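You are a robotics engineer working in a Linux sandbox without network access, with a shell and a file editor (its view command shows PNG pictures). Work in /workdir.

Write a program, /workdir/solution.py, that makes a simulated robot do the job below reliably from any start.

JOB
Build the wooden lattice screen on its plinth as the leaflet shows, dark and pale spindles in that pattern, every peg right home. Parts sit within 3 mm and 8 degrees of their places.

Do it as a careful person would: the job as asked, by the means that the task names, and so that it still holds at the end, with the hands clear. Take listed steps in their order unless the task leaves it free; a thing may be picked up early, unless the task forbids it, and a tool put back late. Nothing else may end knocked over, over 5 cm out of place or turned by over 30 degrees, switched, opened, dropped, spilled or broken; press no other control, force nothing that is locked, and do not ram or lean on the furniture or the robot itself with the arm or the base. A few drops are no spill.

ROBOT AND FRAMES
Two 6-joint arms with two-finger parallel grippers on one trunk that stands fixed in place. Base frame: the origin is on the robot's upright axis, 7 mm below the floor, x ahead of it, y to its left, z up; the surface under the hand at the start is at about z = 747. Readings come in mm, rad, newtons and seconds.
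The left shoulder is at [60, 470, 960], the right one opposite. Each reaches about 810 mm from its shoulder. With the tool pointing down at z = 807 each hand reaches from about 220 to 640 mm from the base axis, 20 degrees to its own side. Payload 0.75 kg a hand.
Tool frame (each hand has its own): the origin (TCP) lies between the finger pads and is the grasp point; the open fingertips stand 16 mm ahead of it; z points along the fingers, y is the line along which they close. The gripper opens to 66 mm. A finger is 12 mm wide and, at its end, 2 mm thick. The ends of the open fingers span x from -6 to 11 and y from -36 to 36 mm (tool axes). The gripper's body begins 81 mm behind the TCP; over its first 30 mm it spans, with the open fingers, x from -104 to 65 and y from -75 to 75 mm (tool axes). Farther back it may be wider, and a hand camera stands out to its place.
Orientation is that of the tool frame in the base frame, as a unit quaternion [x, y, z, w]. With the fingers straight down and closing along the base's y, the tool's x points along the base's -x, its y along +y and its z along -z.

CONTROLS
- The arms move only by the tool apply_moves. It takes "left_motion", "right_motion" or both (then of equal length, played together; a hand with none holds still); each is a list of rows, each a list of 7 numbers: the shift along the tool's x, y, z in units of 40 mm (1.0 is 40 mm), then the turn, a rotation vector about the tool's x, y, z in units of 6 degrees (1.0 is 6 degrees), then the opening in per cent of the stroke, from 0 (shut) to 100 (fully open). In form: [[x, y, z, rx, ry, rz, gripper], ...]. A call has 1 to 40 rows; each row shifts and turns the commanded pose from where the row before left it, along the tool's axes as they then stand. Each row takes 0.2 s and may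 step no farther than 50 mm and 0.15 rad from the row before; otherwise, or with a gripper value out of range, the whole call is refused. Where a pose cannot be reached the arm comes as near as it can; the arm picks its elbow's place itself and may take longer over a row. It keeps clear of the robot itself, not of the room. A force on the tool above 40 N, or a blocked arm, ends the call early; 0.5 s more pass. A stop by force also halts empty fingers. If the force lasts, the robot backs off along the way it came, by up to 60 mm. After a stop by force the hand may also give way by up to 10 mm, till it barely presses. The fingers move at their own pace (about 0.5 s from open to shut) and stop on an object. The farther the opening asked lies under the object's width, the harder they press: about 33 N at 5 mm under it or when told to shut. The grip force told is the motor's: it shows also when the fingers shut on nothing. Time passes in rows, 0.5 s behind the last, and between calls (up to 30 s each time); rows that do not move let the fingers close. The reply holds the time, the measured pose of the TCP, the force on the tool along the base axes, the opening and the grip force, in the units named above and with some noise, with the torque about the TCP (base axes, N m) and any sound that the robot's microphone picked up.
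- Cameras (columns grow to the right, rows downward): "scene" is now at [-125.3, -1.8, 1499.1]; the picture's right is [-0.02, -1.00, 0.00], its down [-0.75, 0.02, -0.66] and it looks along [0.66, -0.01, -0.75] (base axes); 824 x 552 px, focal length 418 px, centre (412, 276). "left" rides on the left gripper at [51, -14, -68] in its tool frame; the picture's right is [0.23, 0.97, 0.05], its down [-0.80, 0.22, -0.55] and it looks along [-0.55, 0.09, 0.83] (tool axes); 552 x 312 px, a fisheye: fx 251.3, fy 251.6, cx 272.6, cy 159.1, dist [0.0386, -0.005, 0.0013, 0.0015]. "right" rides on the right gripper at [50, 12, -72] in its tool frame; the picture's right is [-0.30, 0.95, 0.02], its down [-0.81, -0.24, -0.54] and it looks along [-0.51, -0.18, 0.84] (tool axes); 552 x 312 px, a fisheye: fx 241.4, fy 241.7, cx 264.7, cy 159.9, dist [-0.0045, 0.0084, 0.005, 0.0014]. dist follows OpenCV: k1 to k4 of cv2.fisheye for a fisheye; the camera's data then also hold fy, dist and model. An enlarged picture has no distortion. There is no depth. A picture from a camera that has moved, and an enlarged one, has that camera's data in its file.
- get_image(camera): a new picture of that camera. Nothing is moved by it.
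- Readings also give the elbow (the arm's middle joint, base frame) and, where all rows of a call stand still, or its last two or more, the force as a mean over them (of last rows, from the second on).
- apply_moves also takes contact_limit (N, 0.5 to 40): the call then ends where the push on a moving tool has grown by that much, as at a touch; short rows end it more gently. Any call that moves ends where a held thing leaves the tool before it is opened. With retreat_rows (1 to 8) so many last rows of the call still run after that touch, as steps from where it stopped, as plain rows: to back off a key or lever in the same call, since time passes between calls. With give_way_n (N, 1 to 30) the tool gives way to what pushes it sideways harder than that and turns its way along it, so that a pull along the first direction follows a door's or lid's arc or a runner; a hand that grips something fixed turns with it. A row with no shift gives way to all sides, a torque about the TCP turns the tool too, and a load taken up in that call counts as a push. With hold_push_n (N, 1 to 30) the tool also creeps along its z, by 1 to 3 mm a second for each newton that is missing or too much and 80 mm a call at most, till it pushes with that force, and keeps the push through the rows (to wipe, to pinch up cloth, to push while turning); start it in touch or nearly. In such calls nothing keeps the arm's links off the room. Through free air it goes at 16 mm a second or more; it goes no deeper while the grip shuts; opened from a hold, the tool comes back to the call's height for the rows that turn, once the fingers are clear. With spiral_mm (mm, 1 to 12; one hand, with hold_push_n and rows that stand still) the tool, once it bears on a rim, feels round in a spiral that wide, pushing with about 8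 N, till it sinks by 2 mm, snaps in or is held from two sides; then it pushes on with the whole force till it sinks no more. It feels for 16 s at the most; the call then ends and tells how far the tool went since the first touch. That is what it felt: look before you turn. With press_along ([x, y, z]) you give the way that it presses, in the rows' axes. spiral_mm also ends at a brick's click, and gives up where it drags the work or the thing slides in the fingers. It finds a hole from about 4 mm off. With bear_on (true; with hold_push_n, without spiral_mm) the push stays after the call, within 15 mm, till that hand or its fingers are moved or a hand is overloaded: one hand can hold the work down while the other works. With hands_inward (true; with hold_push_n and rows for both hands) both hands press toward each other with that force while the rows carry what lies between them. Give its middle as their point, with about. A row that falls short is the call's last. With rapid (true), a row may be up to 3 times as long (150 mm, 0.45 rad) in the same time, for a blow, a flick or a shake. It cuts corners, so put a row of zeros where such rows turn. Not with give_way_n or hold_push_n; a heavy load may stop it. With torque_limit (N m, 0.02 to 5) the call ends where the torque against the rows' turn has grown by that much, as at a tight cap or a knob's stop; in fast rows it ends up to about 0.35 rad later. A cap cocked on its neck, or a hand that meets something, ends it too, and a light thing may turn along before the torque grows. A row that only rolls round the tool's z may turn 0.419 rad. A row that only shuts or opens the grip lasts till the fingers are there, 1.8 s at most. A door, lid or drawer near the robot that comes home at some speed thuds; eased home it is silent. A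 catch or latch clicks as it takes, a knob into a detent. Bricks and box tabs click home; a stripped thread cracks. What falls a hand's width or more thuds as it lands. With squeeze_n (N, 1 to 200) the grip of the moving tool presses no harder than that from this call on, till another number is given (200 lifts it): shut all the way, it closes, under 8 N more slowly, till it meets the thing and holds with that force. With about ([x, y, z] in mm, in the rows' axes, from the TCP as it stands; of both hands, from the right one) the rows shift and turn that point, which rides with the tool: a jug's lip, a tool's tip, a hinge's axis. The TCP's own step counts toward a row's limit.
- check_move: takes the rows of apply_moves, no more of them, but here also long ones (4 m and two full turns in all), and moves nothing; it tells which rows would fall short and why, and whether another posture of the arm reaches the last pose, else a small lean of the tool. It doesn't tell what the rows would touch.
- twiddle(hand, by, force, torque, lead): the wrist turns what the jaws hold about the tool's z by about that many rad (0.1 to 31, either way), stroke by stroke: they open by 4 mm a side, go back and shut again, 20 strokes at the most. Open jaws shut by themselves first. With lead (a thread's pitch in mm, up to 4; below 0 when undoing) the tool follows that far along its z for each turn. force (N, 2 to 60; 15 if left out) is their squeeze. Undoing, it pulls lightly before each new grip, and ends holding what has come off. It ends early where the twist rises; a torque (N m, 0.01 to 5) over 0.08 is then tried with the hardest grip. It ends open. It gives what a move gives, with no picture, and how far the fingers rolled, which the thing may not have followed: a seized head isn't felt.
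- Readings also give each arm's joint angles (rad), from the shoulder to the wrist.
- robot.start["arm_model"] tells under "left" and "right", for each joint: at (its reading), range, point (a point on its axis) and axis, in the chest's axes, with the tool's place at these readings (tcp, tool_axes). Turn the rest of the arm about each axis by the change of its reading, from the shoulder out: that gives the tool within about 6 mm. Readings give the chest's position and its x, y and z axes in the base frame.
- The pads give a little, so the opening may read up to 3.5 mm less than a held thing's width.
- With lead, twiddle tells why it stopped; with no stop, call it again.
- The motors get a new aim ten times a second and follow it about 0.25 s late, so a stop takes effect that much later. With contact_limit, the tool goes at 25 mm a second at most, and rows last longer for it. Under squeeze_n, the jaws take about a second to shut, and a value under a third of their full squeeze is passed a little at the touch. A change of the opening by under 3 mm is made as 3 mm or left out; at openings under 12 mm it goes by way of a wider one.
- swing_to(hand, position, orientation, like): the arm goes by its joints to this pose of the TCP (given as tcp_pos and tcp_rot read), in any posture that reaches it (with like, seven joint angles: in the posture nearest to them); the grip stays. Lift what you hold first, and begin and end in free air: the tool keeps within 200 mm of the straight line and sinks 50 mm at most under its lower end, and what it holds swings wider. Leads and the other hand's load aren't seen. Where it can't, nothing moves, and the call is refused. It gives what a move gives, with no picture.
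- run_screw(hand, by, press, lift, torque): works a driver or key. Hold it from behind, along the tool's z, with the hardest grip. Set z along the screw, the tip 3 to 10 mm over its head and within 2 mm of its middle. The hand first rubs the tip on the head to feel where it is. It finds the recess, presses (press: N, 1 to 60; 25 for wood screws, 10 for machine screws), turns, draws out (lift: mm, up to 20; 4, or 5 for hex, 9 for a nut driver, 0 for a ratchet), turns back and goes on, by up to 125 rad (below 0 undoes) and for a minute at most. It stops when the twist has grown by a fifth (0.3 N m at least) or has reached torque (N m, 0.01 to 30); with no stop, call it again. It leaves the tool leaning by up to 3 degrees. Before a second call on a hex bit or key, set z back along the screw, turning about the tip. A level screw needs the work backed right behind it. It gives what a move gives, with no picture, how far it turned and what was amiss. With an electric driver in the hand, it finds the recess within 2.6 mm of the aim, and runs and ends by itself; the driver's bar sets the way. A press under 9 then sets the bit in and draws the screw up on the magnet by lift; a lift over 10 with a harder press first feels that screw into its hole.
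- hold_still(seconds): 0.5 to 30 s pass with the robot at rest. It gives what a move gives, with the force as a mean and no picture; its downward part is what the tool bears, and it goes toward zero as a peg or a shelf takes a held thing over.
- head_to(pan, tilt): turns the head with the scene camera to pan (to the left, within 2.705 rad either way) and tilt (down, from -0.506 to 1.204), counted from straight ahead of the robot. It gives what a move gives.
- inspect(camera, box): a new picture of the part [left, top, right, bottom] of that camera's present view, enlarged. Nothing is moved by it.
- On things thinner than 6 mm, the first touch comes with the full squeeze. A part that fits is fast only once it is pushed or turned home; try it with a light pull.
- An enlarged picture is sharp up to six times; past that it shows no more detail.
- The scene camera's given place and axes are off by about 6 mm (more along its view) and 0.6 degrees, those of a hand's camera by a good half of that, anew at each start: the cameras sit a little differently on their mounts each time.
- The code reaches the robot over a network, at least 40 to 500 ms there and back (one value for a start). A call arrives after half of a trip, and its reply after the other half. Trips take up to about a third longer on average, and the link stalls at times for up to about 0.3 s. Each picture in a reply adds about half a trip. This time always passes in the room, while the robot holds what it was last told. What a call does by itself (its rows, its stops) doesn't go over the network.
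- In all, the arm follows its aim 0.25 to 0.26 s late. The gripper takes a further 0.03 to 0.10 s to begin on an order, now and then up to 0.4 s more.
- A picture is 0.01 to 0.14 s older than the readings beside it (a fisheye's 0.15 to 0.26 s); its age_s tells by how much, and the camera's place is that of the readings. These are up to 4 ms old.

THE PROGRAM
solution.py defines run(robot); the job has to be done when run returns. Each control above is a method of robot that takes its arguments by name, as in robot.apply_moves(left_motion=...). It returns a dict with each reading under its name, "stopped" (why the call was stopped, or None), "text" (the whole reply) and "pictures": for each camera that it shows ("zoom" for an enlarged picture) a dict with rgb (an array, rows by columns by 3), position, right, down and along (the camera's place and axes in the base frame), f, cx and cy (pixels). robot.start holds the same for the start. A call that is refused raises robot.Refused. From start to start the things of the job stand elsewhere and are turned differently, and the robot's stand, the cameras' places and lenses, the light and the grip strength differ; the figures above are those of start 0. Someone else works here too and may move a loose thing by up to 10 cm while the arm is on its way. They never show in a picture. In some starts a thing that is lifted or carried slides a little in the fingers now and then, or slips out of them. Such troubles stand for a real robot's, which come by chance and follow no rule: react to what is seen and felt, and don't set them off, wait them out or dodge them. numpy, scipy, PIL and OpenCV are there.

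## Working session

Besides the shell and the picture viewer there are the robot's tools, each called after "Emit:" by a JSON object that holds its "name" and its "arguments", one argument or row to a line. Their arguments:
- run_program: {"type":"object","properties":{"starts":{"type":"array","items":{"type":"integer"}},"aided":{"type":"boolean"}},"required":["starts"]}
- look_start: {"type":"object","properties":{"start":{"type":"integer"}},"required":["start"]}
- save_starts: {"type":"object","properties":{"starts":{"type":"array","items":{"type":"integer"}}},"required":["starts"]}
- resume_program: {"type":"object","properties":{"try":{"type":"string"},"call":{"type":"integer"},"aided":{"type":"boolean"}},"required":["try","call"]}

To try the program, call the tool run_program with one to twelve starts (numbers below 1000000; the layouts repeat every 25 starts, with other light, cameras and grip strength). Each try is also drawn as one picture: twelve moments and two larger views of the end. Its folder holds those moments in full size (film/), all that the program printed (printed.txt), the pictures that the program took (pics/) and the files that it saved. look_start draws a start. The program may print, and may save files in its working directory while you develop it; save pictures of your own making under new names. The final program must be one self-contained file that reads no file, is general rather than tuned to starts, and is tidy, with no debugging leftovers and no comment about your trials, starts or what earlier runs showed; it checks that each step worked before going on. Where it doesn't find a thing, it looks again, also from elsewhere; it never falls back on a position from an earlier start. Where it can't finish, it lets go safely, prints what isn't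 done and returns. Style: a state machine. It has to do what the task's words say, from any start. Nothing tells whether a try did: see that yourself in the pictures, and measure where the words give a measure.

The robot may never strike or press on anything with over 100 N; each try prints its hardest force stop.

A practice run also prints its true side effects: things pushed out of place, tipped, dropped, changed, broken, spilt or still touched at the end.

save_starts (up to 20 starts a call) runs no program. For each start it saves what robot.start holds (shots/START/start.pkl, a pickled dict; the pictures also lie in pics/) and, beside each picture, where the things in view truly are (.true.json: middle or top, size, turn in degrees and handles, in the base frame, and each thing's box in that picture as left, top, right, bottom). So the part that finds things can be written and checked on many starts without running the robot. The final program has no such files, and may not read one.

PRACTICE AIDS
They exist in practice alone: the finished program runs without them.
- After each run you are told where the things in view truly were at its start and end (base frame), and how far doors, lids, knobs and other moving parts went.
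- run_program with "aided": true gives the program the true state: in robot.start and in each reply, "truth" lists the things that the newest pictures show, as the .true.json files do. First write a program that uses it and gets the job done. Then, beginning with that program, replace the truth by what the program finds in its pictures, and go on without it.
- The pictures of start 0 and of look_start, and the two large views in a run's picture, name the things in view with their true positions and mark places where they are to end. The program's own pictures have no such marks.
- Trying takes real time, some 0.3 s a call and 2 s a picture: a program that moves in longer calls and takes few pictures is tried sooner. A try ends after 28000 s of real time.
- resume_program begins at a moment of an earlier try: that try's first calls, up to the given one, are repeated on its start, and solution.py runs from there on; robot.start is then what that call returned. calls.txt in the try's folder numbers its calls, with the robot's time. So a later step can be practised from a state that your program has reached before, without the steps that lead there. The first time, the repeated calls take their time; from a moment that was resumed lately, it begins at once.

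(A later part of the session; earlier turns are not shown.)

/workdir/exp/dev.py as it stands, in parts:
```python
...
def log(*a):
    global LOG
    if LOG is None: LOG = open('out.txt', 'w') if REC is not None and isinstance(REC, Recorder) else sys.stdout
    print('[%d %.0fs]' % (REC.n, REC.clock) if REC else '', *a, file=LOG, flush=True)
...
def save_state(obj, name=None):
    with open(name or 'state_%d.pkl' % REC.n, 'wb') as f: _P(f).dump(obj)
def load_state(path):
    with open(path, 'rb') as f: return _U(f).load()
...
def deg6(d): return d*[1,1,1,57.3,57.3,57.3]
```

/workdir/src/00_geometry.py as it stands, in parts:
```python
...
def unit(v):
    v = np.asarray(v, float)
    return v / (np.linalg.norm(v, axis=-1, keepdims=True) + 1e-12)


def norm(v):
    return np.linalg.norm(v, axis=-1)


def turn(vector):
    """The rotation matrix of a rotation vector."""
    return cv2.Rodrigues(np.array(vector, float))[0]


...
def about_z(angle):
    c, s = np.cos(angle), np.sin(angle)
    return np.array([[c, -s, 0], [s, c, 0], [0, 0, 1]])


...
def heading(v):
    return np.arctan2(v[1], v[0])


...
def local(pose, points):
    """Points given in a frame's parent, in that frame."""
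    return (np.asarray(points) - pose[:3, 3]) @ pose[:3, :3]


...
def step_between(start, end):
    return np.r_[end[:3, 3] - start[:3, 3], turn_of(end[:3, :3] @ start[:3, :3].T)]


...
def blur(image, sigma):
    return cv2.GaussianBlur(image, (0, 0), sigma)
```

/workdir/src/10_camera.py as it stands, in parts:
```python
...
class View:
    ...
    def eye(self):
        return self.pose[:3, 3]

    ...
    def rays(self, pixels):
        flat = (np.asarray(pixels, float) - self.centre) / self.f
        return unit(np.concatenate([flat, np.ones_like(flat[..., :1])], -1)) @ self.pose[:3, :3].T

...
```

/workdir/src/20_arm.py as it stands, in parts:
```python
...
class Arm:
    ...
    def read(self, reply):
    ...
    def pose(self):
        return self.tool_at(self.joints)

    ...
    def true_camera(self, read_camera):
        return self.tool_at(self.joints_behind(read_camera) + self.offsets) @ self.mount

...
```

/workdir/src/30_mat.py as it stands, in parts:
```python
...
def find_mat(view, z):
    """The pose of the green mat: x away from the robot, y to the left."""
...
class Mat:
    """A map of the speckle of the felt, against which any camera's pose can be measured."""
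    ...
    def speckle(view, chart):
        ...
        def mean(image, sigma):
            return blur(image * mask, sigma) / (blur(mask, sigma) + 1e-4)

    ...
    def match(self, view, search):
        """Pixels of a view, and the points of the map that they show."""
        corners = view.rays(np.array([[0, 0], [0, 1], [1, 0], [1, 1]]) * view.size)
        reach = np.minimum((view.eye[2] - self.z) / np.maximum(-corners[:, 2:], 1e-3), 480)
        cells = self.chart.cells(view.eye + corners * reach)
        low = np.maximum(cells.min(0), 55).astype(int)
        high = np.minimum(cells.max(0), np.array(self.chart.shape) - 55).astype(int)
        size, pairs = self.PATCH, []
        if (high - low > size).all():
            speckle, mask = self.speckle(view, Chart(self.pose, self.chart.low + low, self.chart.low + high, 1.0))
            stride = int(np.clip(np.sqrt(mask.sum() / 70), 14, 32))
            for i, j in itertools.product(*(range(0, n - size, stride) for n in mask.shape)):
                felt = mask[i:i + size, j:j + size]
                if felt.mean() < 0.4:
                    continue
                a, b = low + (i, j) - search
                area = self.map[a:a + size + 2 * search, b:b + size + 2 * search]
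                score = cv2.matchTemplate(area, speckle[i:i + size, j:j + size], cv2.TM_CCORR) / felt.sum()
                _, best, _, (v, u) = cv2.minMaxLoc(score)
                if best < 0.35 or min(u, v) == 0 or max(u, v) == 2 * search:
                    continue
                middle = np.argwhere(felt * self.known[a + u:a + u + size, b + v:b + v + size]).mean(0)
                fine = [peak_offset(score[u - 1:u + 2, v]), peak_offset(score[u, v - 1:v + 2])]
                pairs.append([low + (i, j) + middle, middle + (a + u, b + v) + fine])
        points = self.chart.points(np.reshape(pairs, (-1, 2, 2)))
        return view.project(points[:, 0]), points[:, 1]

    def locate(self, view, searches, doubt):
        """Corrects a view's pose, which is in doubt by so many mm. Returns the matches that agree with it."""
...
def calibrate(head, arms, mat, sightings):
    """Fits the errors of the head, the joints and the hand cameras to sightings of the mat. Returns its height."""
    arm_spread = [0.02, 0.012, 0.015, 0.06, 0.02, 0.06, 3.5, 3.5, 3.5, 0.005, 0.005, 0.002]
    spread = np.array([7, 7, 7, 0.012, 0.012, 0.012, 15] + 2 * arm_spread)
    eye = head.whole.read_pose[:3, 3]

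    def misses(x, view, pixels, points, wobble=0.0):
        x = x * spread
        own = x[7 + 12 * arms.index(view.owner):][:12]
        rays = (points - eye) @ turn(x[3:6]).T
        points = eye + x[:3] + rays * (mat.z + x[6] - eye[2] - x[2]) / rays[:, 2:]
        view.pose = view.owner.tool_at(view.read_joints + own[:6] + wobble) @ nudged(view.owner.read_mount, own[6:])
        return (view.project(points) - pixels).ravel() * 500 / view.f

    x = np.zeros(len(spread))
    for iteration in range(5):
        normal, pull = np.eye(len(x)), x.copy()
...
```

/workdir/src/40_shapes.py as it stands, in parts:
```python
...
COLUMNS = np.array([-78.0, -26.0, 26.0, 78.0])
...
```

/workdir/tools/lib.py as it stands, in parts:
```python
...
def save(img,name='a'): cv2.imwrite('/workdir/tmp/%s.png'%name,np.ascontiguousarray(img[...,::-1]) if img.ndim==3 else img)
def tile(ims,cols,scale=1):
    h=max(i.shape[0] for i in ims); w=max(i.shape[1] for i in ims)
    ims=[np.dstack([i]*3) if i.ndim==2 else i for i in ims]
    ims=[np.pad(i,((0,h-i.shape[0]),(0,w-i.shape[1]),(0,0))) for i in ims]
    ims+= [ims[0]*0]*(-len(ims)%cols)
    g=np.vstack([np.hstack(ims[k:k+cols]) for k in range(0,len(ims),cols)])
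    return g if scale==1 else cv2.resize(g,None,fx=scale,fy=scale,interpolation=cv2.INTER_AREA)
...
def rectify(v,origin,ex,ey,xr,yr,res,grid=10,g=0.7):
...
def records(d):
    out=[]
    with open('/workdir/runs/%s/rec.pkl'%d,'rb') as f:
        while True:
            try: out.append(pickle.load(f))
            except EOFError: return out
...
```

```bash
cd /workdir
cut -c1-330 runs/016_start12/out.txt | sed -n 7,14p; cut -c1-200 runs/016_start17/out.txt | sed -n 16,22p; cut -c1-100 runs/016_start1/out.txt; python3 - <<'EOF'
exec(open('/workdir/tools/lib.py').read())
for d,n,side in (('016_start12',47,'left'),('016_start17',77,'right')):
    for r in records(d):
        if n-4<=r[0]<=n+1 and r[1]!='inspect': print(r[0],r[1],np.round(r[2].get('position',[0])),np.round(r[2].get('like',[0]),2),r[3][side+'_tcp_pos'],r[3][side+'_joint angles'],r[3][side+'_ft_force'])
for d in sorted(glob.glob('runs/016*')):
    print(d,[k for k,v in enumerate(load_state(d+'/survey.pkl')[4]) if not v.located])
EOF
```

```text
[40 53s] left [0.96 1.08 0.64 0.   0.67 2.45] 71
[43 58s] left [ 0.98  0.96  0.7   0.37  0.89 -0.26] 59
[46 62s] left [ 0.98  1.    0.63 -0.05  1.37 -0.38] 39
[47 65s] STOPPED stopped (left hand): the force on the tool passed its limit at 42 N (the readings are from after the stop); the commanded pose is now the measured one
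[47 65s] TEXT stops so far: 1, the hardest at 42 N
[47 65s] TEXT stopped (left hand): the force on the tool passed its limit at 42 N (the readings are from after the stop); the commanded pose is now the measured one
[48 67s] TEXT stops so far: 1, the hardest at 42 N
[49 69s] TEXT stops so far: 1, the hardest at 42 N
[70 88s] right [ 0.84  1.05  0.62 -0.    0.93  2.44] 28
[73 93s] right [ 0.87  0.89  0.78  0.34  1.06 -0.37] None
[76 96s] right [ 0.85  1.04  0.54  0.02  1.61 -0.25] 27
[77 98s] STOPPED stopped (right hand): the force on the tool passed its limit at 48 N (the readings are from after the stop); the commanded pose is now the measured one
[77 98s] TEXT stops so far: 1, the hardest at 48 N
[77 98s] TEXT stopped (right hand): the force on the tool passed its limit at 48 N (the readings are from after the stop); the commanded pose is now the measured one
[78 101s] TEXT stops so far: 1, the hardest at 48 N
[21 13s] left [ 0.37 -0.05  1.73  0.05  1.47 -0.31] 42
[24 16s] left [ 0.2   0.58  0.86 -0.1   1.85 -1.66] 9
[27 22s] left [0.33 0.74 0.61 0.08 1.57 2.79] None
[30 25s] left [ 0.68  0.63  0.81 -0.01  1.96  0.73] 51
[34 30s] left [ 0.76  0.85  0.89 -0.    1.23  0.88] 67
[37 33s] left [ 0.94  0.7   1.25  0.    1.1  -0.69] 59
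[40 38s] left [ 0.86  0.83  1.   -0.    0.87  2.44] 15
[43 42s] left [ 0.87  0.55  1.4   0.42  0.8  -0.52] 69
[46 45s] left [ 0.79  1.01  0.62  0.16  1.72 -0.05] 53
[51 51s] right [ 0.45 -0.49  2.14  0.02  1.41  0.35] 29
[54 54s] right [ 0.    0.06  1.65  0.03  1.63 -1.14] None
[57 57s] right [ 0.4   0.58  0.95 -0.32  1.96 -1.68] None
[60 61s] right [ 0.67  0.29  1.35 -0.03  1.79  1.15] 43
[64 66s] right [ 0.7   0.55  1.43 -0.    0.99  0.88] 61
[67 69s] right [ 0.93  0.56  1.51  0.    0.98 -0.69] None
[70 73s] right [0.78 0.6  1.43 0.   0.67 2.44] 49
[73 78s] right [ 0.83  0.43  1.61  0.47  0.73 -0.58] None
[76 80s] right [ 0.76  0.71  1.19  0.15  1.46 -0.1 ] None
[78 84s] z 742.2416033725405 head [14.41 -0.39 -1.22] [-0.15  0.13  0.74]
[78 84s] [-0.06 -0.25  0.06 -0.91 -0.14 -1.73] [ 0.65 -4.64 -1.89] [0.06 0.35 0.01]
[78 84s] [ 0.92  0.18 -0.26 -0.76 -2.59 -4.21] [ 0.13  0.09 -2.23] [-0.22  0.23 -0.  ]
[78 84s] resid [0.45 0.63 0.76 0.11 0.09 0.05] [0.15 0.29 0.22 0.05 0.06 0.03]
[78 84s] real 143 s, cpu 9 s
44 swing_to [411. -37. 869.] [ 0.98  0.99  0.    0.62 -0.05  1.37 -0.38] [408.2, -35.5, 859.4] [0.983, 0.998, 0.0, 0.627, -0.045, 1.368, -0.379] [-15.0, 21.8, -0.9]
45 hold_still [0] [0] [408.5, -35.2, 859.4] [0.983, 1.0, 0.0, 0.623, -0.047, 1.372, -0.379] [-15.2, 23.4, -1.1]
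47 swing_to [ 416.  -32. 1075.] [0.95 0.65 0.   0.63 0.   1.34 0.  ] [413.5, -40.7, 912.6] [0.976, 0.906, 0.0, 0.637, -0.031, 1.354, -0.225] [-11.8, 16.4, -1.7]
48 swing_to [ 248.  470. 1112.] [-0.   -0.55  0.    1.9   0.    1.78  0.  ] [251.2, 470.1, 1111.1] [-0.002, -0.538, 0.0, 1.897, 0.002, 1.78, -0.003] [7.3, 0.7, 5.7]
74 swing_to [443. -31. 869.] [ 0.85  1.03  0.    0.53  0.02  1.61 -0.24] [441.5, -32.0, 860.3] [0.846, 1.035, 0.0, 0.543, 0.024, 1.602, -0.25] [-4.6, -5.2, 0.4]
75 hold_still [0] [0] [441.6, -32.1, 860.3] [0.846, 1.035, 0.0, 0.543, 0.023, 1.602, -0.25] [-3.7, -3.7, 1.2]
77 swing_to [ 446.  -36. 1077.] [ 0.84  0.74  0.    0.4  -0.    1.69  0.  ] [450.3, -26.8, 951.3] [0.845, 0.923, 0.0, 0.459, 0.01, 1.656, -0.072] [0.1, 0.9, 4.3]
78 swing_to [ 248. -471. 1112.] [-0.   -0.55  0.    1.9  -0.    1.78  0.  ] [250.5, -470.2, 1110.8] [0.003, -0.541, 0.0, 1.901, -0.003, 1.78, 0.003] [5.5, 0.9, 2.8]
runs/016_start0 [1, 8, 10, 11]
runs/016_start1 [2, 10, 11, 14, 16, 17]
runs/016_start11 [8, 9, 10, 11, 14, 16]
runs/016_start12 [10, 11]
runs/016_start14 [5, 10, 11]
runs/016_start17 [9, 10, 11, 16]
runs/016_start20 [9, 10, 11, 14]
runs/016_start3 [10, 11]
runs/016_start4 [1, 10, 11]
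runs/016_start5 [10, 11]
runs/016_start7 [1, 2, 8, 10, 11]
runs/016_start9 [10, 11, 14, 17]
```

```bash
cd /workdir && python3 - <<'EOF'
exec(open('/workdir/tools/lib.py').read())
head,arms,mat,mosaic,V,leaf=load_state('runs/016_start1/survey.pkl')
top=tile([V[k].rgb for k in (0,1,2,3,9,10,11,12)],4,0.62)
bot=tile([head.whole.rgb,leaf[0].rgb],2,0.83)
save(tile([top,bot],1)[:top.shape[0]+bot.shape[0]])
EOF
```

```text
(no output)
```

View /workdir/tmp/a.png

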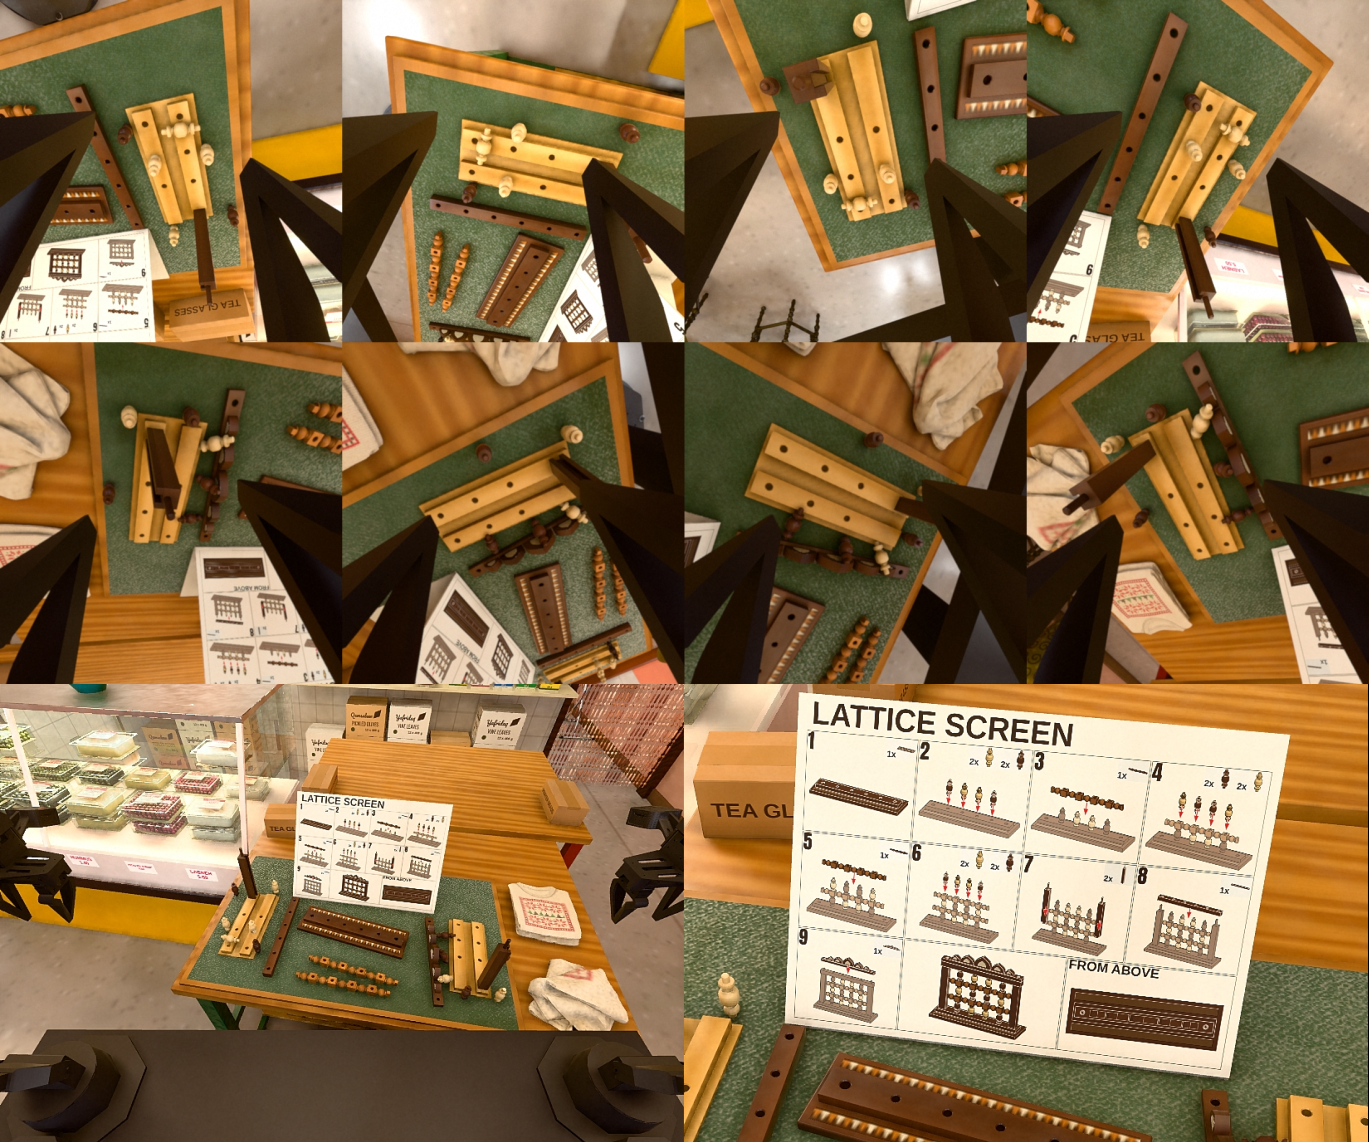

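```bash
cd /workdir && cat > src/60_leaflet.py <<'EOF'
# ---------------------------------------------------------------- the leaflet

CARD = (800, 680)


def card_corners(view):
    """The corners of the white card in a view: top left, top right, bottom right, bottom left."""
    white = blur(view.rgb.min(2).astype(np.float32), 1)
    rows, columns = white.shape
    paper = np.percentile(white[rows // 3:-rows // 3, columns // 3:-columns // 3], 70)
    mask = cv2.morphologyEx((white > 0.8 * paper).astype(np.uint8), cv2.MORPH_CLOSE, np.ones((5, 5)))
    outlines = cv2.findContours(mask, cv2.RETR_EXTERNAL, cv2.CHAIN_APPROX_NONE)[0]
    outline = max(outlines, key=cv2.contourArea)
    corners = cv2.approxPolyDP(cv2.convexHull(outline), 40, True)[:, 0].astype(float)
    if len(corners) != 4:
        return None
    corners = corners[np.argsort(heading((corners - corners.mean(0)).T))]
    sides = []
    for start, end in zip(corners, np.roll(corners, -1, 0)):
        near = np.abs((outline[:, 0] - start) @ (unit(end - start)[::-1] * [1, -1])) < 10
        du, dv, u, v = cv2.fitLine(outline[near], cv2.DIST_L1, 0, 0.01, 0.001).ravel()
        sides.append([dv, -du, du * v - dv * u])
    corners = np.cross(np.roll(sides, 1, 0), sides)
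    return corners[:, :2] / corners[:, 2:]
EOF
python3 - <<'EOF'
exec(open('/workdir/tools/lib.py').read())
ims=[]
for d in sorted(glob.glob('runs/016*')):
    head,arms,mat,mosaic,V,leaf=load_state(d+'/survey.pkl')
    v=leaf[0]; c=card_corners(v)
    if c is None: print(d,None); ims.append(v.rgb); continue
    Hm=cv2.getPerspectiveTransform(c.astype(np.float32),np.float32([[0,0],[1,0],[1,1],[0,1]])*np.float32(CARD))
    ims.append(cv2.warpPerspective(v.rgb,Hm,CARD))
    r=v.rays(c); k=np.linalg.svd((r*[[1],[-1],[1],[-1]]).T)[2][-1]; P=r*np.abs(k)[:,None]; P=v.eye+P*(mat.z-v.eye[2])/P[2:,2].mean()
    print(d,local(mat.pose,P).round().ravel(),norm(P[0]-P[1]).round(),norm(P[0]-P[3]).round(),mat.pose[:3,3].round())
save(tile([i[60:660] for i in ims],3,0.6)); np.save('tmp/cards.npy',np.array([i for i in ims if i.shape[0]==680]))
EOF
```

```text
runs/016_start0 [ 242.  222.  277.  251. -227.  273.   92. -227.   -2.   83.  222.    2.] 449.0 318.0 [548.   5. 756.]
runs/016_start1 [ 243.  225.  277.  244. -223.  277.   85. -223.   -0.   84.  224.    0.] 447.0 319.0 [549. -44. 742.]
runs/016_start11 [ 241.  203.  254.  239. -207.  255.   92. -207.    1.   95.  203.   -1.] 411.0 293.0 [608.  21. 749.]
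runs/016_start12 [ 241.  208.  259.  239. -211.  260.   89. -211.    0.   92.  209.   -0.] 419.0 299.0 [ 542. -207.  756.]
runs/016_start14 [ 240.  211.  261.  240. -210.  261.   90. -210.   -0.   90.  211.    0.] 421.0 301.0 [546. -55. 756.]
runs/016_start17 [ 240.  210.  260.  241. -209.  260.   92. -209.    0.   91.  210.   -0.] 419.0 299.0 [601.  92. 744.]
runs/016_start20 [ 239.  207.  256.  239. -207.  256.   93. -207.    0.   93.  206.   -0.] 413.0 295.0 [ 521. -206.  755.]
runs/016_start3 [ 245.  219.  271.  243. -220.  271.   87. -219.    0.   88.  219.   -0.] 439.0 313.0 [ 587. -104.  744.]
runs/016_start4 [ 238.  203.  250.  241. -201.  249.   97. -201.   -1.   94.  202.    1.] 404.0 288.0 [561.  29. 740.]
runs/016_start5 [ 240.  212.  260.  240. -211.  261.   90. -211.    0.   90.  211.   -0.] 422.0 301.0 [529.  24. 756.]
runs/016_start7 [ 242.  222.  275.  243. -221.  274.   85. -221.   -0.   85.  222.    0.] 444.0 316.0 [542. -27. 740.]
runs/016_start9 [ 243.  216.  269.  241. -218.  269.   88. -218.    0.   90.  216.   -0.] 434.0 310.0 [ 523. -119.  750.]
```

View /workdir/tmp/a.png

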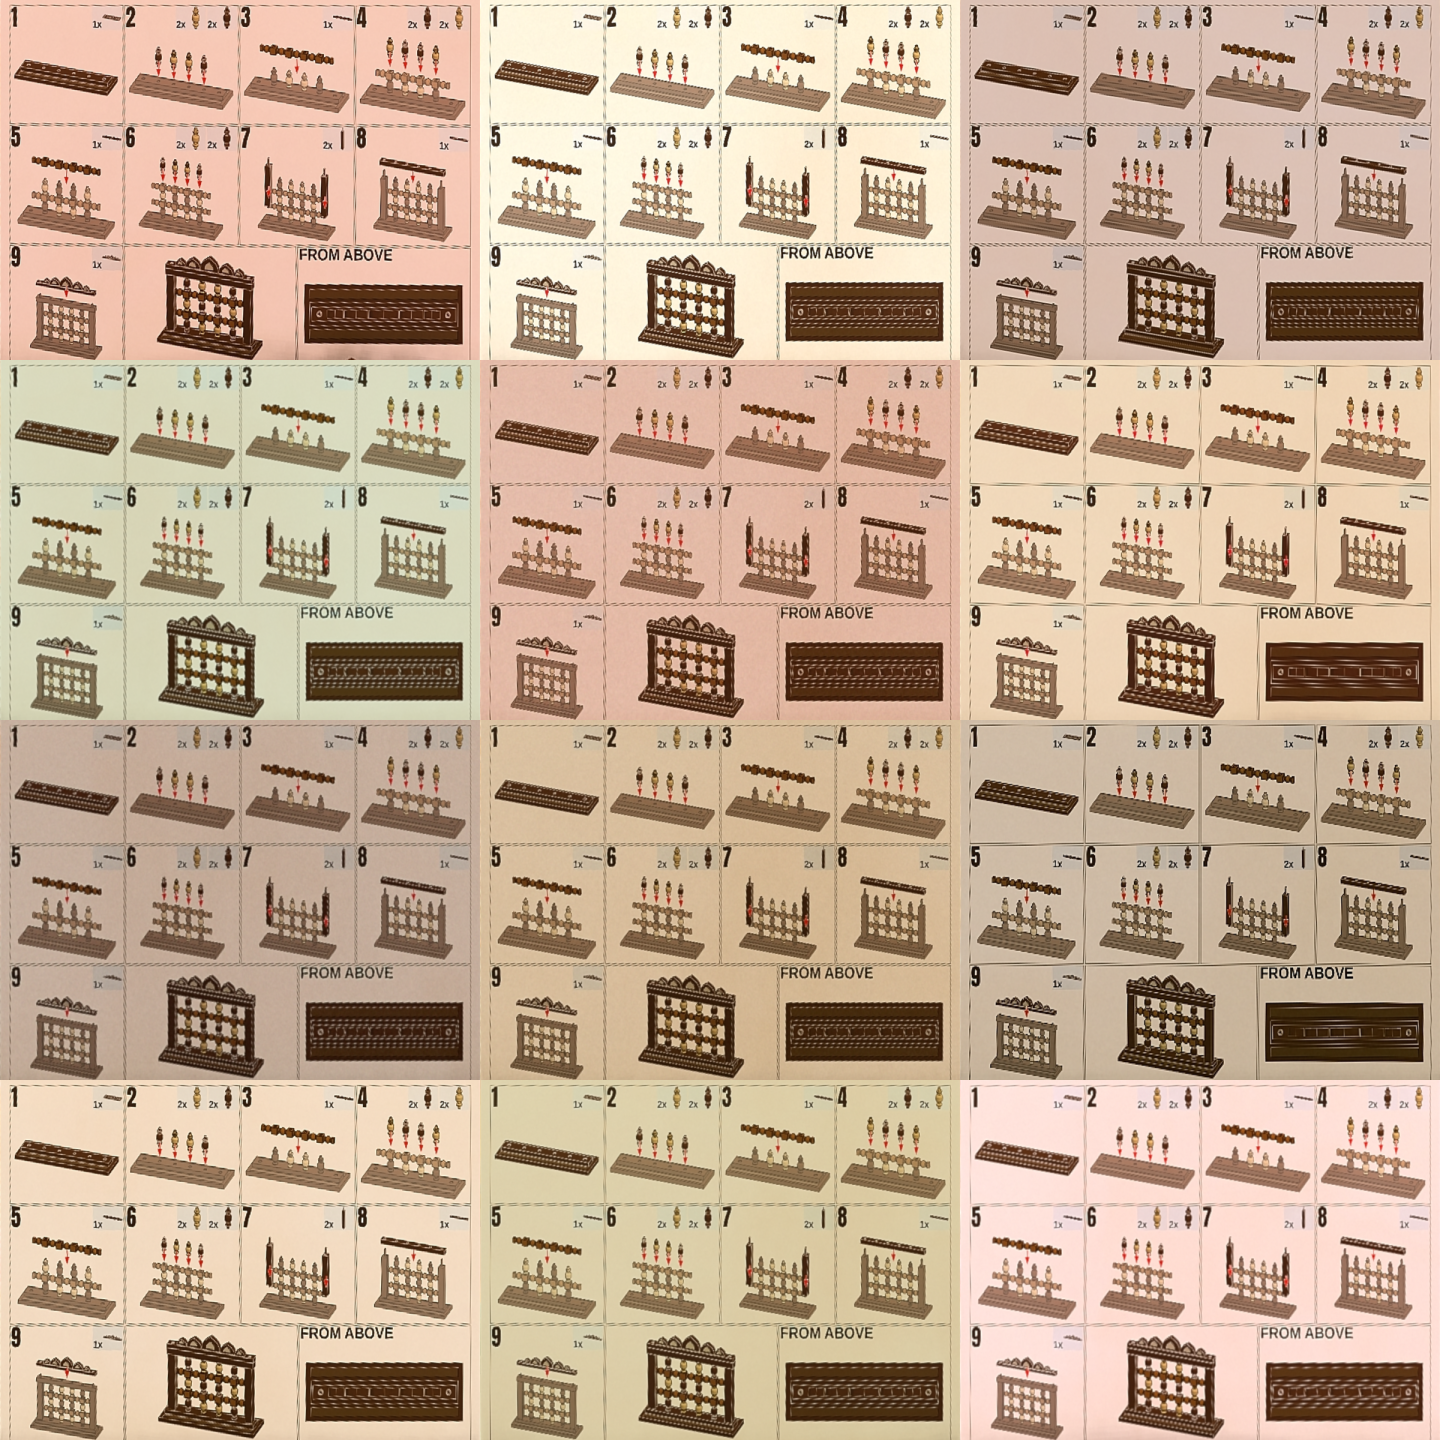

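```bash
cd /workdir
cat >> src/60_leaflet.py <<'EOF'


def card_in_room(view, corners, z):
    """The corners of the card in the base frame: a rectangle whose lower edge rests at a height."""
    rays = view.rays(corners)
    points = rays * np.abs(np.linalg.svd((rays * [[1], [-1], [1], [-1]]).T)[2][-1])[:, None]
    return view.eye + points * (z - view.eye[2]) / points[2:, 2].mean()


def read_pattern(view, corners):
    """The tones of the spindles that the red arrows of steps 2, 4 and 6 carry: rows from below, left to right."""
    flat = cv2.getPerspectiveTransform(np.float32(corners), np.float32(np.array([[0, 0], [1, 0], [1, 1], [0, 1]]) * CARD))
    card = cv2.warpPerspective(view.rgb, flat, CARD)
    card = card / (cv2.morphologyEx(cv2.medianBlur(card, 5), cv2.MORPH_CLOSE, np.ones((61, 61))) + 1.0)
    shades = []
    for step in (2, 4, 6):
        top, left = 68 + 200 * ((step - 1) // 4), 16 + 192 * ((step - 1) % 4)
        red, green, blue = cv2.split(card[top:top + 200, left:left + 192])
        arrows, ink = blur(red - 2 * green + blue, 2)[55:], blur(1 - blue, 3.5)
        row = []
        for _ in COLUMNS:
            u, v = cv2.minMaxLoc(arrows)[3]
            arrows[:, max(u - 12, 0):u + 12] = -1
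            belly = v + 15 + ink[v + 15:v + 40, u].argmax()
            row.append((u, blur(red, 2)[belly, u]))
        shades.append([shade for _, shade in sorted(row)])
    ranked = np.sort(shades, axis=None)
    gap = np.diff(ranked).argmax()
    log("leaflet", ranked)
    if ranked[gap + 1] < 1.25 * ranked[gap]:
        return None
    return [["pale" if shade > ranked[gap] else "dark" for shade in row] for row in shades]
EOF
python3 - <<'EOF'
exec(open('/workdir/tools/lib.py').read())
for d in sorted(glob.glob('runs/016*')):
    head,arms,mat,mosaic,V,leaf=load_state(d+'/survey.pkl')
    v=leaf[0]; c=card_corners(v); p=read_pattern(v,c)
    out=[]
    for k,v in enumerate(V):
        if not v.located:
            v.pose=p0=v.owner.true_camera(v.read_pose); n=len(mat.match(v,12)[0]); m=mat.locate(v,(12,3),10); out.append((k,n,None if m is None else len(m[0])))
    print(d[9:],p and ' '.join(''.join(t[0] for t in r) for r in p),out)
head,arms,mat,mosaic,V,leaf=load_state('runs/016_start1/survey.pkl')
ims=[np.clip(128+50*mat.map,0,255).astype(np.uint8)[:,:450]]
for k in (9,10,11):
    V[k].pose=V[k].owner.true_camera(V[k].read_pose)
    s,m=mat.speckle(V[k],mat.chart); ims.append(np.clip(128+50*s,0,255).astype(np.uint8)[:,:450])
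save(tile(ims,4,0.75))
EOF
```

```text
 leaflet [0.33 0.33 0.34 0.34 0.34 0.34 0.38 0.4  0.42 0.42 0.45 0.51]
start0 None [(1, 23, 15), (8, 15, 11), (10, 13, None), (11, 13, None)]
 leaflet [0.34 0.35 0.35 0.36 0.36 0.38 0.39 0.45 0.45 0.47 0.47 0.48]
start1 None [(2, 21, None), (10, 17, None), (11, 17, None), (14, 15, 12), (16, 35, 32), (17, 13, None)]
 leaflet [0.32 0.32 0.32 0.33 0.33 0.36 0.39 0.41 0.42 0.45 0.47 0.48]
start11 None [(8, 17, None), (9, 34, 30), (10, 13, None), (11, 17, None), (14, 21, 18), (16, 47, 44)]
 leaflet [0.33 0.33 0.34 0.35 0.35 0.37 0.43 0.47 0.48 0.48 0.51 0.51]
start12 None [(10, 7, None), (11, 11, None)]
 leaflet [0.35 0.36 0.36 0.38 0.38 0.4  0.45 0.46 0.52 0.55 0.55 0.56]
start14 None [(5, 41, 41), (10, 11, None), (11, 17, None)]
 leaflet [0.34 0.35 0.35 0.36 0.37 0.38 0.41 0.44 0.49 0.51 0.52 0.53]
start17 None [(9, 38, 32), (10, 17, None), (11, 14, None), (16, 47, 49)]
 leaflet [0.31 0.31 0.31 0.32 0.33 0.33 0.41 0.46 0.48 0.51 0.52 0.57]
start20 None [(9, 26, 20), (10, 11, None), (11, 11, None), (14, 7, None)]
 leaflet [0.31 0.32 0.32 0.32 0.33 0.33 0.38 0.39 0.39 0.41 0.46 0.5 ]
start3 None [(10, 8, None), (11, 18, None)]
 leaflet [0.27 0.28 0.28 0.29 0.29 0.3  0.36 0.39 0.4  0.43 0.44 0.44]
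start4 None [(1, 14, None), (10, 12, None), (11, 16, None)]
 leaflet [0.31 0.32 0.32 0.32 0.32 0.32 0.37 0.43 0.45 0.46 0.47 0.48]
start5 None [(10, 10, None), (11, 17, None)]
 leaflet [0.34 0.34 0.36 0.37 0.37 0.39 0.52 0.52 0.52 0.53 0.55 0.56]
start7 dppd pddp dppd [(1, 15, 8), (2, 14, 10), (8, 9, 8), (10, 16, None), (11, 14, None)]
 leaflet [0.35 0.36 0.36 0.36 0.38 0.39 0.47 0.47 0.53 0.55 0.59 0.62]
start9 None [(10, 12, None), (11, 10, None), (14, 19, 11), (17, 14, None)]
```

View /workdir/tmp/a.png

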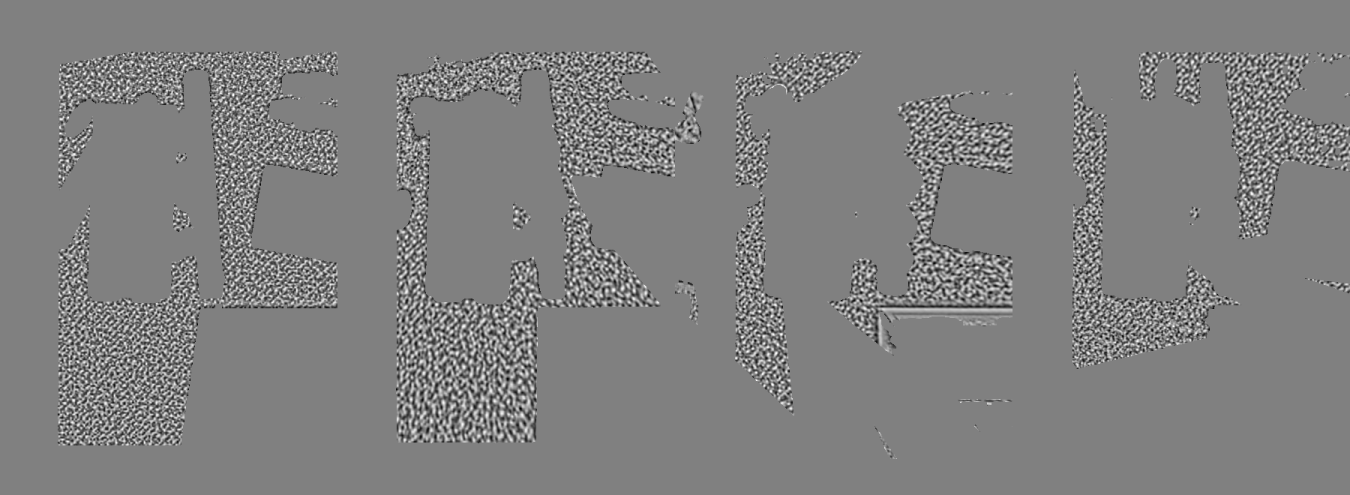

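```bash
cd /workdir && python3 - <<'EOF'
exec(open('/workdir/tools/lib.py').read())
for st in (1,5):
  head,arms,mat,mosaic,V,leaf=load_state('runs/016_start%d/survey.pkl'%st)
  for k in (0,1,2,3,9,10,11,12):
    v=V[k]; v.pose=v.owner.true_camera(v.read_pose)
    s,m=mat.speckle(v,mat.chart); n=(m*mat.known).sum()
    sc=cv2.matchTemplate(mat.map,s[40:-40,40:-40],cv2.TM_CCORR)/n
    lo,hi,pl,ph=cv2.minMaxLoc(sc); print(st,k,int(n),'%.2f %.2f'%(lo,hi),np.array(ph)-40,v.read_joints,local(mat.pose,v.eye).round())
head,arms,mat,mosaic,V,leaf=load_state('runs/016_start0/survey.pkl')
c=np.load('tmp/cards.npy')
save(tile([cv2.resize(c[1][68:268,208:400],None,fx=3,fy=3,interpolation=cv2.INTER_CUBIC),leaf[4].rgb],2))
EOF
```

```text
1 0 61236 -0.15 0.34 [0 0] [ 0.36 -0.05  1.73  0.05  1.47 -0.31] [-283.  366.  360.]
1 1 102822 -0.06 0.08 [6 2] [ 0.2   0.58  0.86 -0.1   1.85 -1.66] [-82. 476. 357.]
1 2 45315 -0.30 0.15 [0 3] [0.33 0.73 0.62 0.07 1.56 2.79] [ 42. 317. 357.]
1 3 65747 -0.13 0.43 [0 0] [ 0.68  0.63  0.8  -0.01  1.96  0.73] [-182.  162.  350.]
1 9 83355 -0.15 0.35 [0 1] [ 0.45 -0.5   2.14  0.02  1.41  0.35] [-287. -374.  359.]
1 10 95313 -0.05 0.07 [-11   1] [ 0.    0.06  1.65  0.04  1.62 -1.14] [ -82. -484.  352.]
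1 11 48080 -0.39 0.16 [-3  5] [ 0.4   0.58  0.95 -0.32  1.95 -1.68] [  36. -315.  352.]
1 12 62612 -0.16 0.50 [0 0] [ 0.67  0.29  1.35 -0.03  1.79  1.15] [-189. -170.  349.]
5 0 73450 -0.19 0.52 [0 0] [ 0.5  -0.39  2.04  0.02  1.44  0.16] [-263.  374.  346.]
5 1 98745 -0.09 0.14 [-4  1] [ 0.04  0.18  1.48  0.05  1.75 -1.17] [-58. 486. 339.]
5 2 61829 -0.28 0.14 [-1  4] [ 0.43  0.52  1.01 -0.34  1.79 -2.15] [ 66. 322. 339.]
5 3 67914 -0.16 0.51 [0 0] [ 0.7   0.44  1.13 -0.02  1.92  0.88] [-162.  172.  338.]
5 9 69066 -0.13 0.29 [0 2] [ 0.39 -0.1   1.8  -0.04  1.44 -0.34] [-269. -371.  350.]
5 10 99135 -0.26 0.15 [0 5] [ 0.15  0.56  0.91 -0.06  1.89 -1.49] [ -62. -486.  343.]
5 11 56917 -0.49 0.19 [1 5] [0.25 0.62 0.84 0.17 1.49 2.64] [  61. -322.  349.]
5 12 75303 -0.13 0.50 [0 0] [ 0.64  0.5   1.01 -0.    1.82  0.88] [-164. -166.  344.]
```

View /workdir/tmp/a.png

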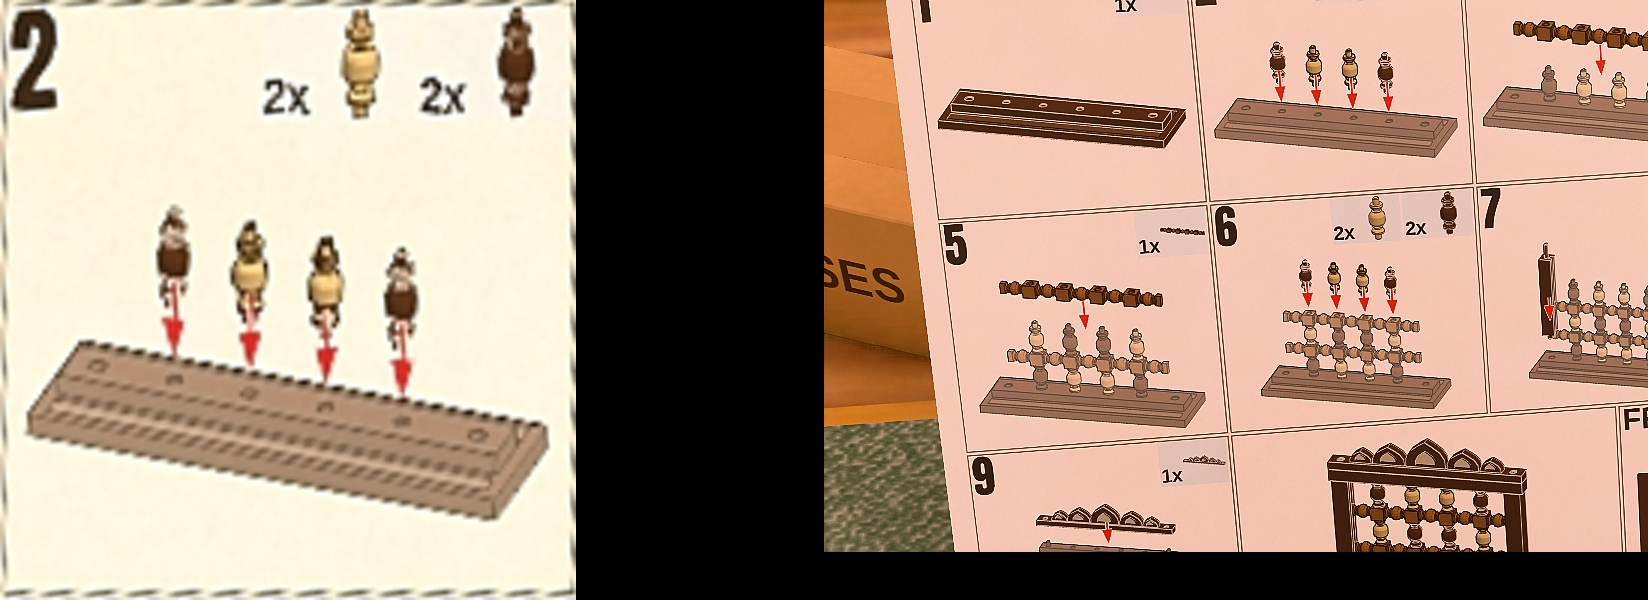

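```bash
cd /workdir && python3 - <<'EOF'
p='src/60_leaflet.py'; s=open(p).read()
s=s.replace("arrows, ink = blur(red - 2 * green + blue, 2)[55:], blur(1 - blue, 3.5)","arrows, yellow = blur(red - 2 * green + blue, 2)[55:], blur(green - blue, 2)")
s=s.replace("""            belly = v + 15 + ink[v + 15:v + 40, u].argmax()
            row.append((u, blur(red, 2)[belly, u]))
""","""            row.append((u, yellow[v + 15:v + 42, u].max()))
""")
s=s.replace("if ranked[gap + 1] < 1.25 * ranked[gap]:","if ranked[gap + 1] - ranked[gap] < 0.04:")
open(p,'w').write(s)
p='src/30_mat.py'; s=open(p).read()
s=s.replace("""                _, best, _, (v, u) = cv2.minMaxLoc(score)
""","""                score *= np.sign(score.max() + score.min())  # seen from behind, the felt's relief shows reversed
                _, best, _, (v, u) = cv2.minMaxLoc(score)
""")
s=s.replace("""    eye = head.whole.read_pose[:3, 3]

    def misses(x, view, pixels, points, wobble=0.0):""","""    eye = head.whole.read_pose[:3, 3]
    sightings = [(view, pixels, (points - eye - head.error[:3]) @ turn(head.error[3:]))
                 for view, pixels, points in sightings]

    def misses(x, view, pixels, rays, wobble=0.0):""")
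s=s.replace("rays = (points - eye) @ turn(x[3:6]).T","rays = rays @ turn(x[3:6]).T")
open(p,'w').write(s)
EOF
cat >> tools/lib.py <<'EOF'
def truth_of(d,last=True):
    th={}
    for r in records(d):
        if isinstance(r[3],dict):
            for t in r[3].get('truth',[]) or []: th[(t['name'],tuple(t['centre']))]=t
    return list(th.values())
EOF
cat > tools/c2.py <<'EOF'
exec(open('/workdir/tools/lib.py').read())
for d in sorted(glob.glob('runs/016*')):
    head,arms,mat,mosaic,V,leaf=load_state(d+'/survey.pkl')
    v=leaf[0]; c=card_corners(v); _l=log; log=lambda *a:None; p=read_pattern(v,c); log=_l
    head.error=np.zeros(6); z=750.
    for a in arms: a.offsets=np.zeros(6); a.mount_error=np.zeros(6)
    out=[]
    for searches,doubt in (((45,6,3),30),((15,3),10),None,None)[:2]:
        for v in mosaic+leaf+V+[head.whole]: v.pose=v.owner.true_camera(v.read_pose)
        mat=Mat(find_mat(head.whole,z),mosaic)
        S=[(v,*m) for v in V if (m:=mat.locate(v,searches,doubt))]
        z=calibrate(head,arms,mat,S); out.append((sum(s[0].owner is arms[0] for s in S),sum(s[0].owner is arms[1] for s in S),round(float(z),1)))
    for v in mosaic+leaf+V+[head.whole]: v.pose=v.owner.true_camera(v.read_pose)
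    mat=Mat(find_mat(head.whole,z),mosaic); D=[]
    for v in V:
        p0=v.pose
        if mat.locate(v,(5,3),1.5): D.append(deg6(step_between(p0,v.pose)))
    T=truth_of(d[5:]); pl=[t for t in T if 'plinth' in t['name']][0]
    print(d[9:],p and ' '.join(''.join(t[0] for t in r) for r in p),out,pl['centre'][2]-pl['size'][2]/2,np.sqrt((np.array(D)**2).mean(0)),len(T))
    save_state((head,arms,mat,mosaic,V,leaf),d+'/survey2.pkl')
EOF
time python3 tools/c2.py
```

```text
start0 dppd pddp dppd [(9, 8, 757.6), (9, 9, 757.8)] 756.5 [0.45 0.41 0.5  0.11 0.09 0.07] 16
start1 dppd pddp dppd [(9, 7, 742.0), (9, 9, 741.7)] 742.0 [0.33 0.27 0.34 0.07 0.07 0.04] 16
start11 dppd pddp dppd [(9, 7, 748.8), (9, 9, 748.1)] 748.5 [0.56 0.43 0.51 0.1  0.08 0.06] 16
start12 dppd pddp dppd [(9, 9, 757.7), (9, 9, 757.6)] 756.5 [0.41 0.45 0.42 0.07 0.06 0.05] 18
start14 dppd pddp dppd [(8, 9, 756.6), (9, 9, 756.4)] 757.0 [0.4  0.37 0.34 0.07 0.08 0.03] 16
start17 dppd pddp dppd [(9, 7, 742.7), (9, 9, 742.2)] 744.5 [0.43 0.5  0.62 0.08 0.09 0.07] 16
start20 dppd pddp dppd [(9, 9, 754.4), (9, 9, 754.4)] 753.5 [0.56 0.52 0.51 0.11 0.12 0.06] 16
start3 dppd pddp dppd [(9, 9, 742.4), (9, 9, 742.4)] 745.0 [0.37 0.32 0.4  0.05 0.07 0.05] 16
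start4 dppd pddp dppd [(9, 9, 739.6), (9, 9, 739.2)] 741.0 [0.54 0.39 0.46 0.08 0.08 0.07] 16
start5 dppd pddp dppd [(9, 9, 756.0), (9, 9, 755.9)] 757.0 [0.42 0.21 0.4  0.06 0.1  0.04] 16
start7 dppd pddp dppd [(9, 9, 740.4), (9, 9, 740.4)] 740.5 [0.51 0.26 0.54 0.07 0.12 0.04] 16
start9 dppd pddp dppd [(9, 9, 750.7), (9, 9, 751.0)] 753.5 [0.46 0.28 0.55 0.09 0.12 0.07] 16
real	3m52.956s
user	2m33.451s
sys	0m1.482s
```

```bash
cd /workdir
python3 - <<'EOF'
exec(open('/workdir/tools/lib.py').read())
head,arms,mat,mosaic,V,leaf=load_state('runs/016_start1/survey2.pkl')
o=np.array([550,290,mat.z+16]); a=np.radians(-10); ex=about_z(a)[:,0]; ey=-about_z(a)[:,1]
ims=[rectify(V[k],o,ex,ey,(-140,140),(-70,70),0.4,g=1.2) for k in (1,2,3,0)]
save(tile([tile(ims,2),tile([mosaic[0].rgb[:,100:800],mosaic[4].rgb[:,:700]],2)],1)[:1252])
EOF
```

```text
(no output)
```

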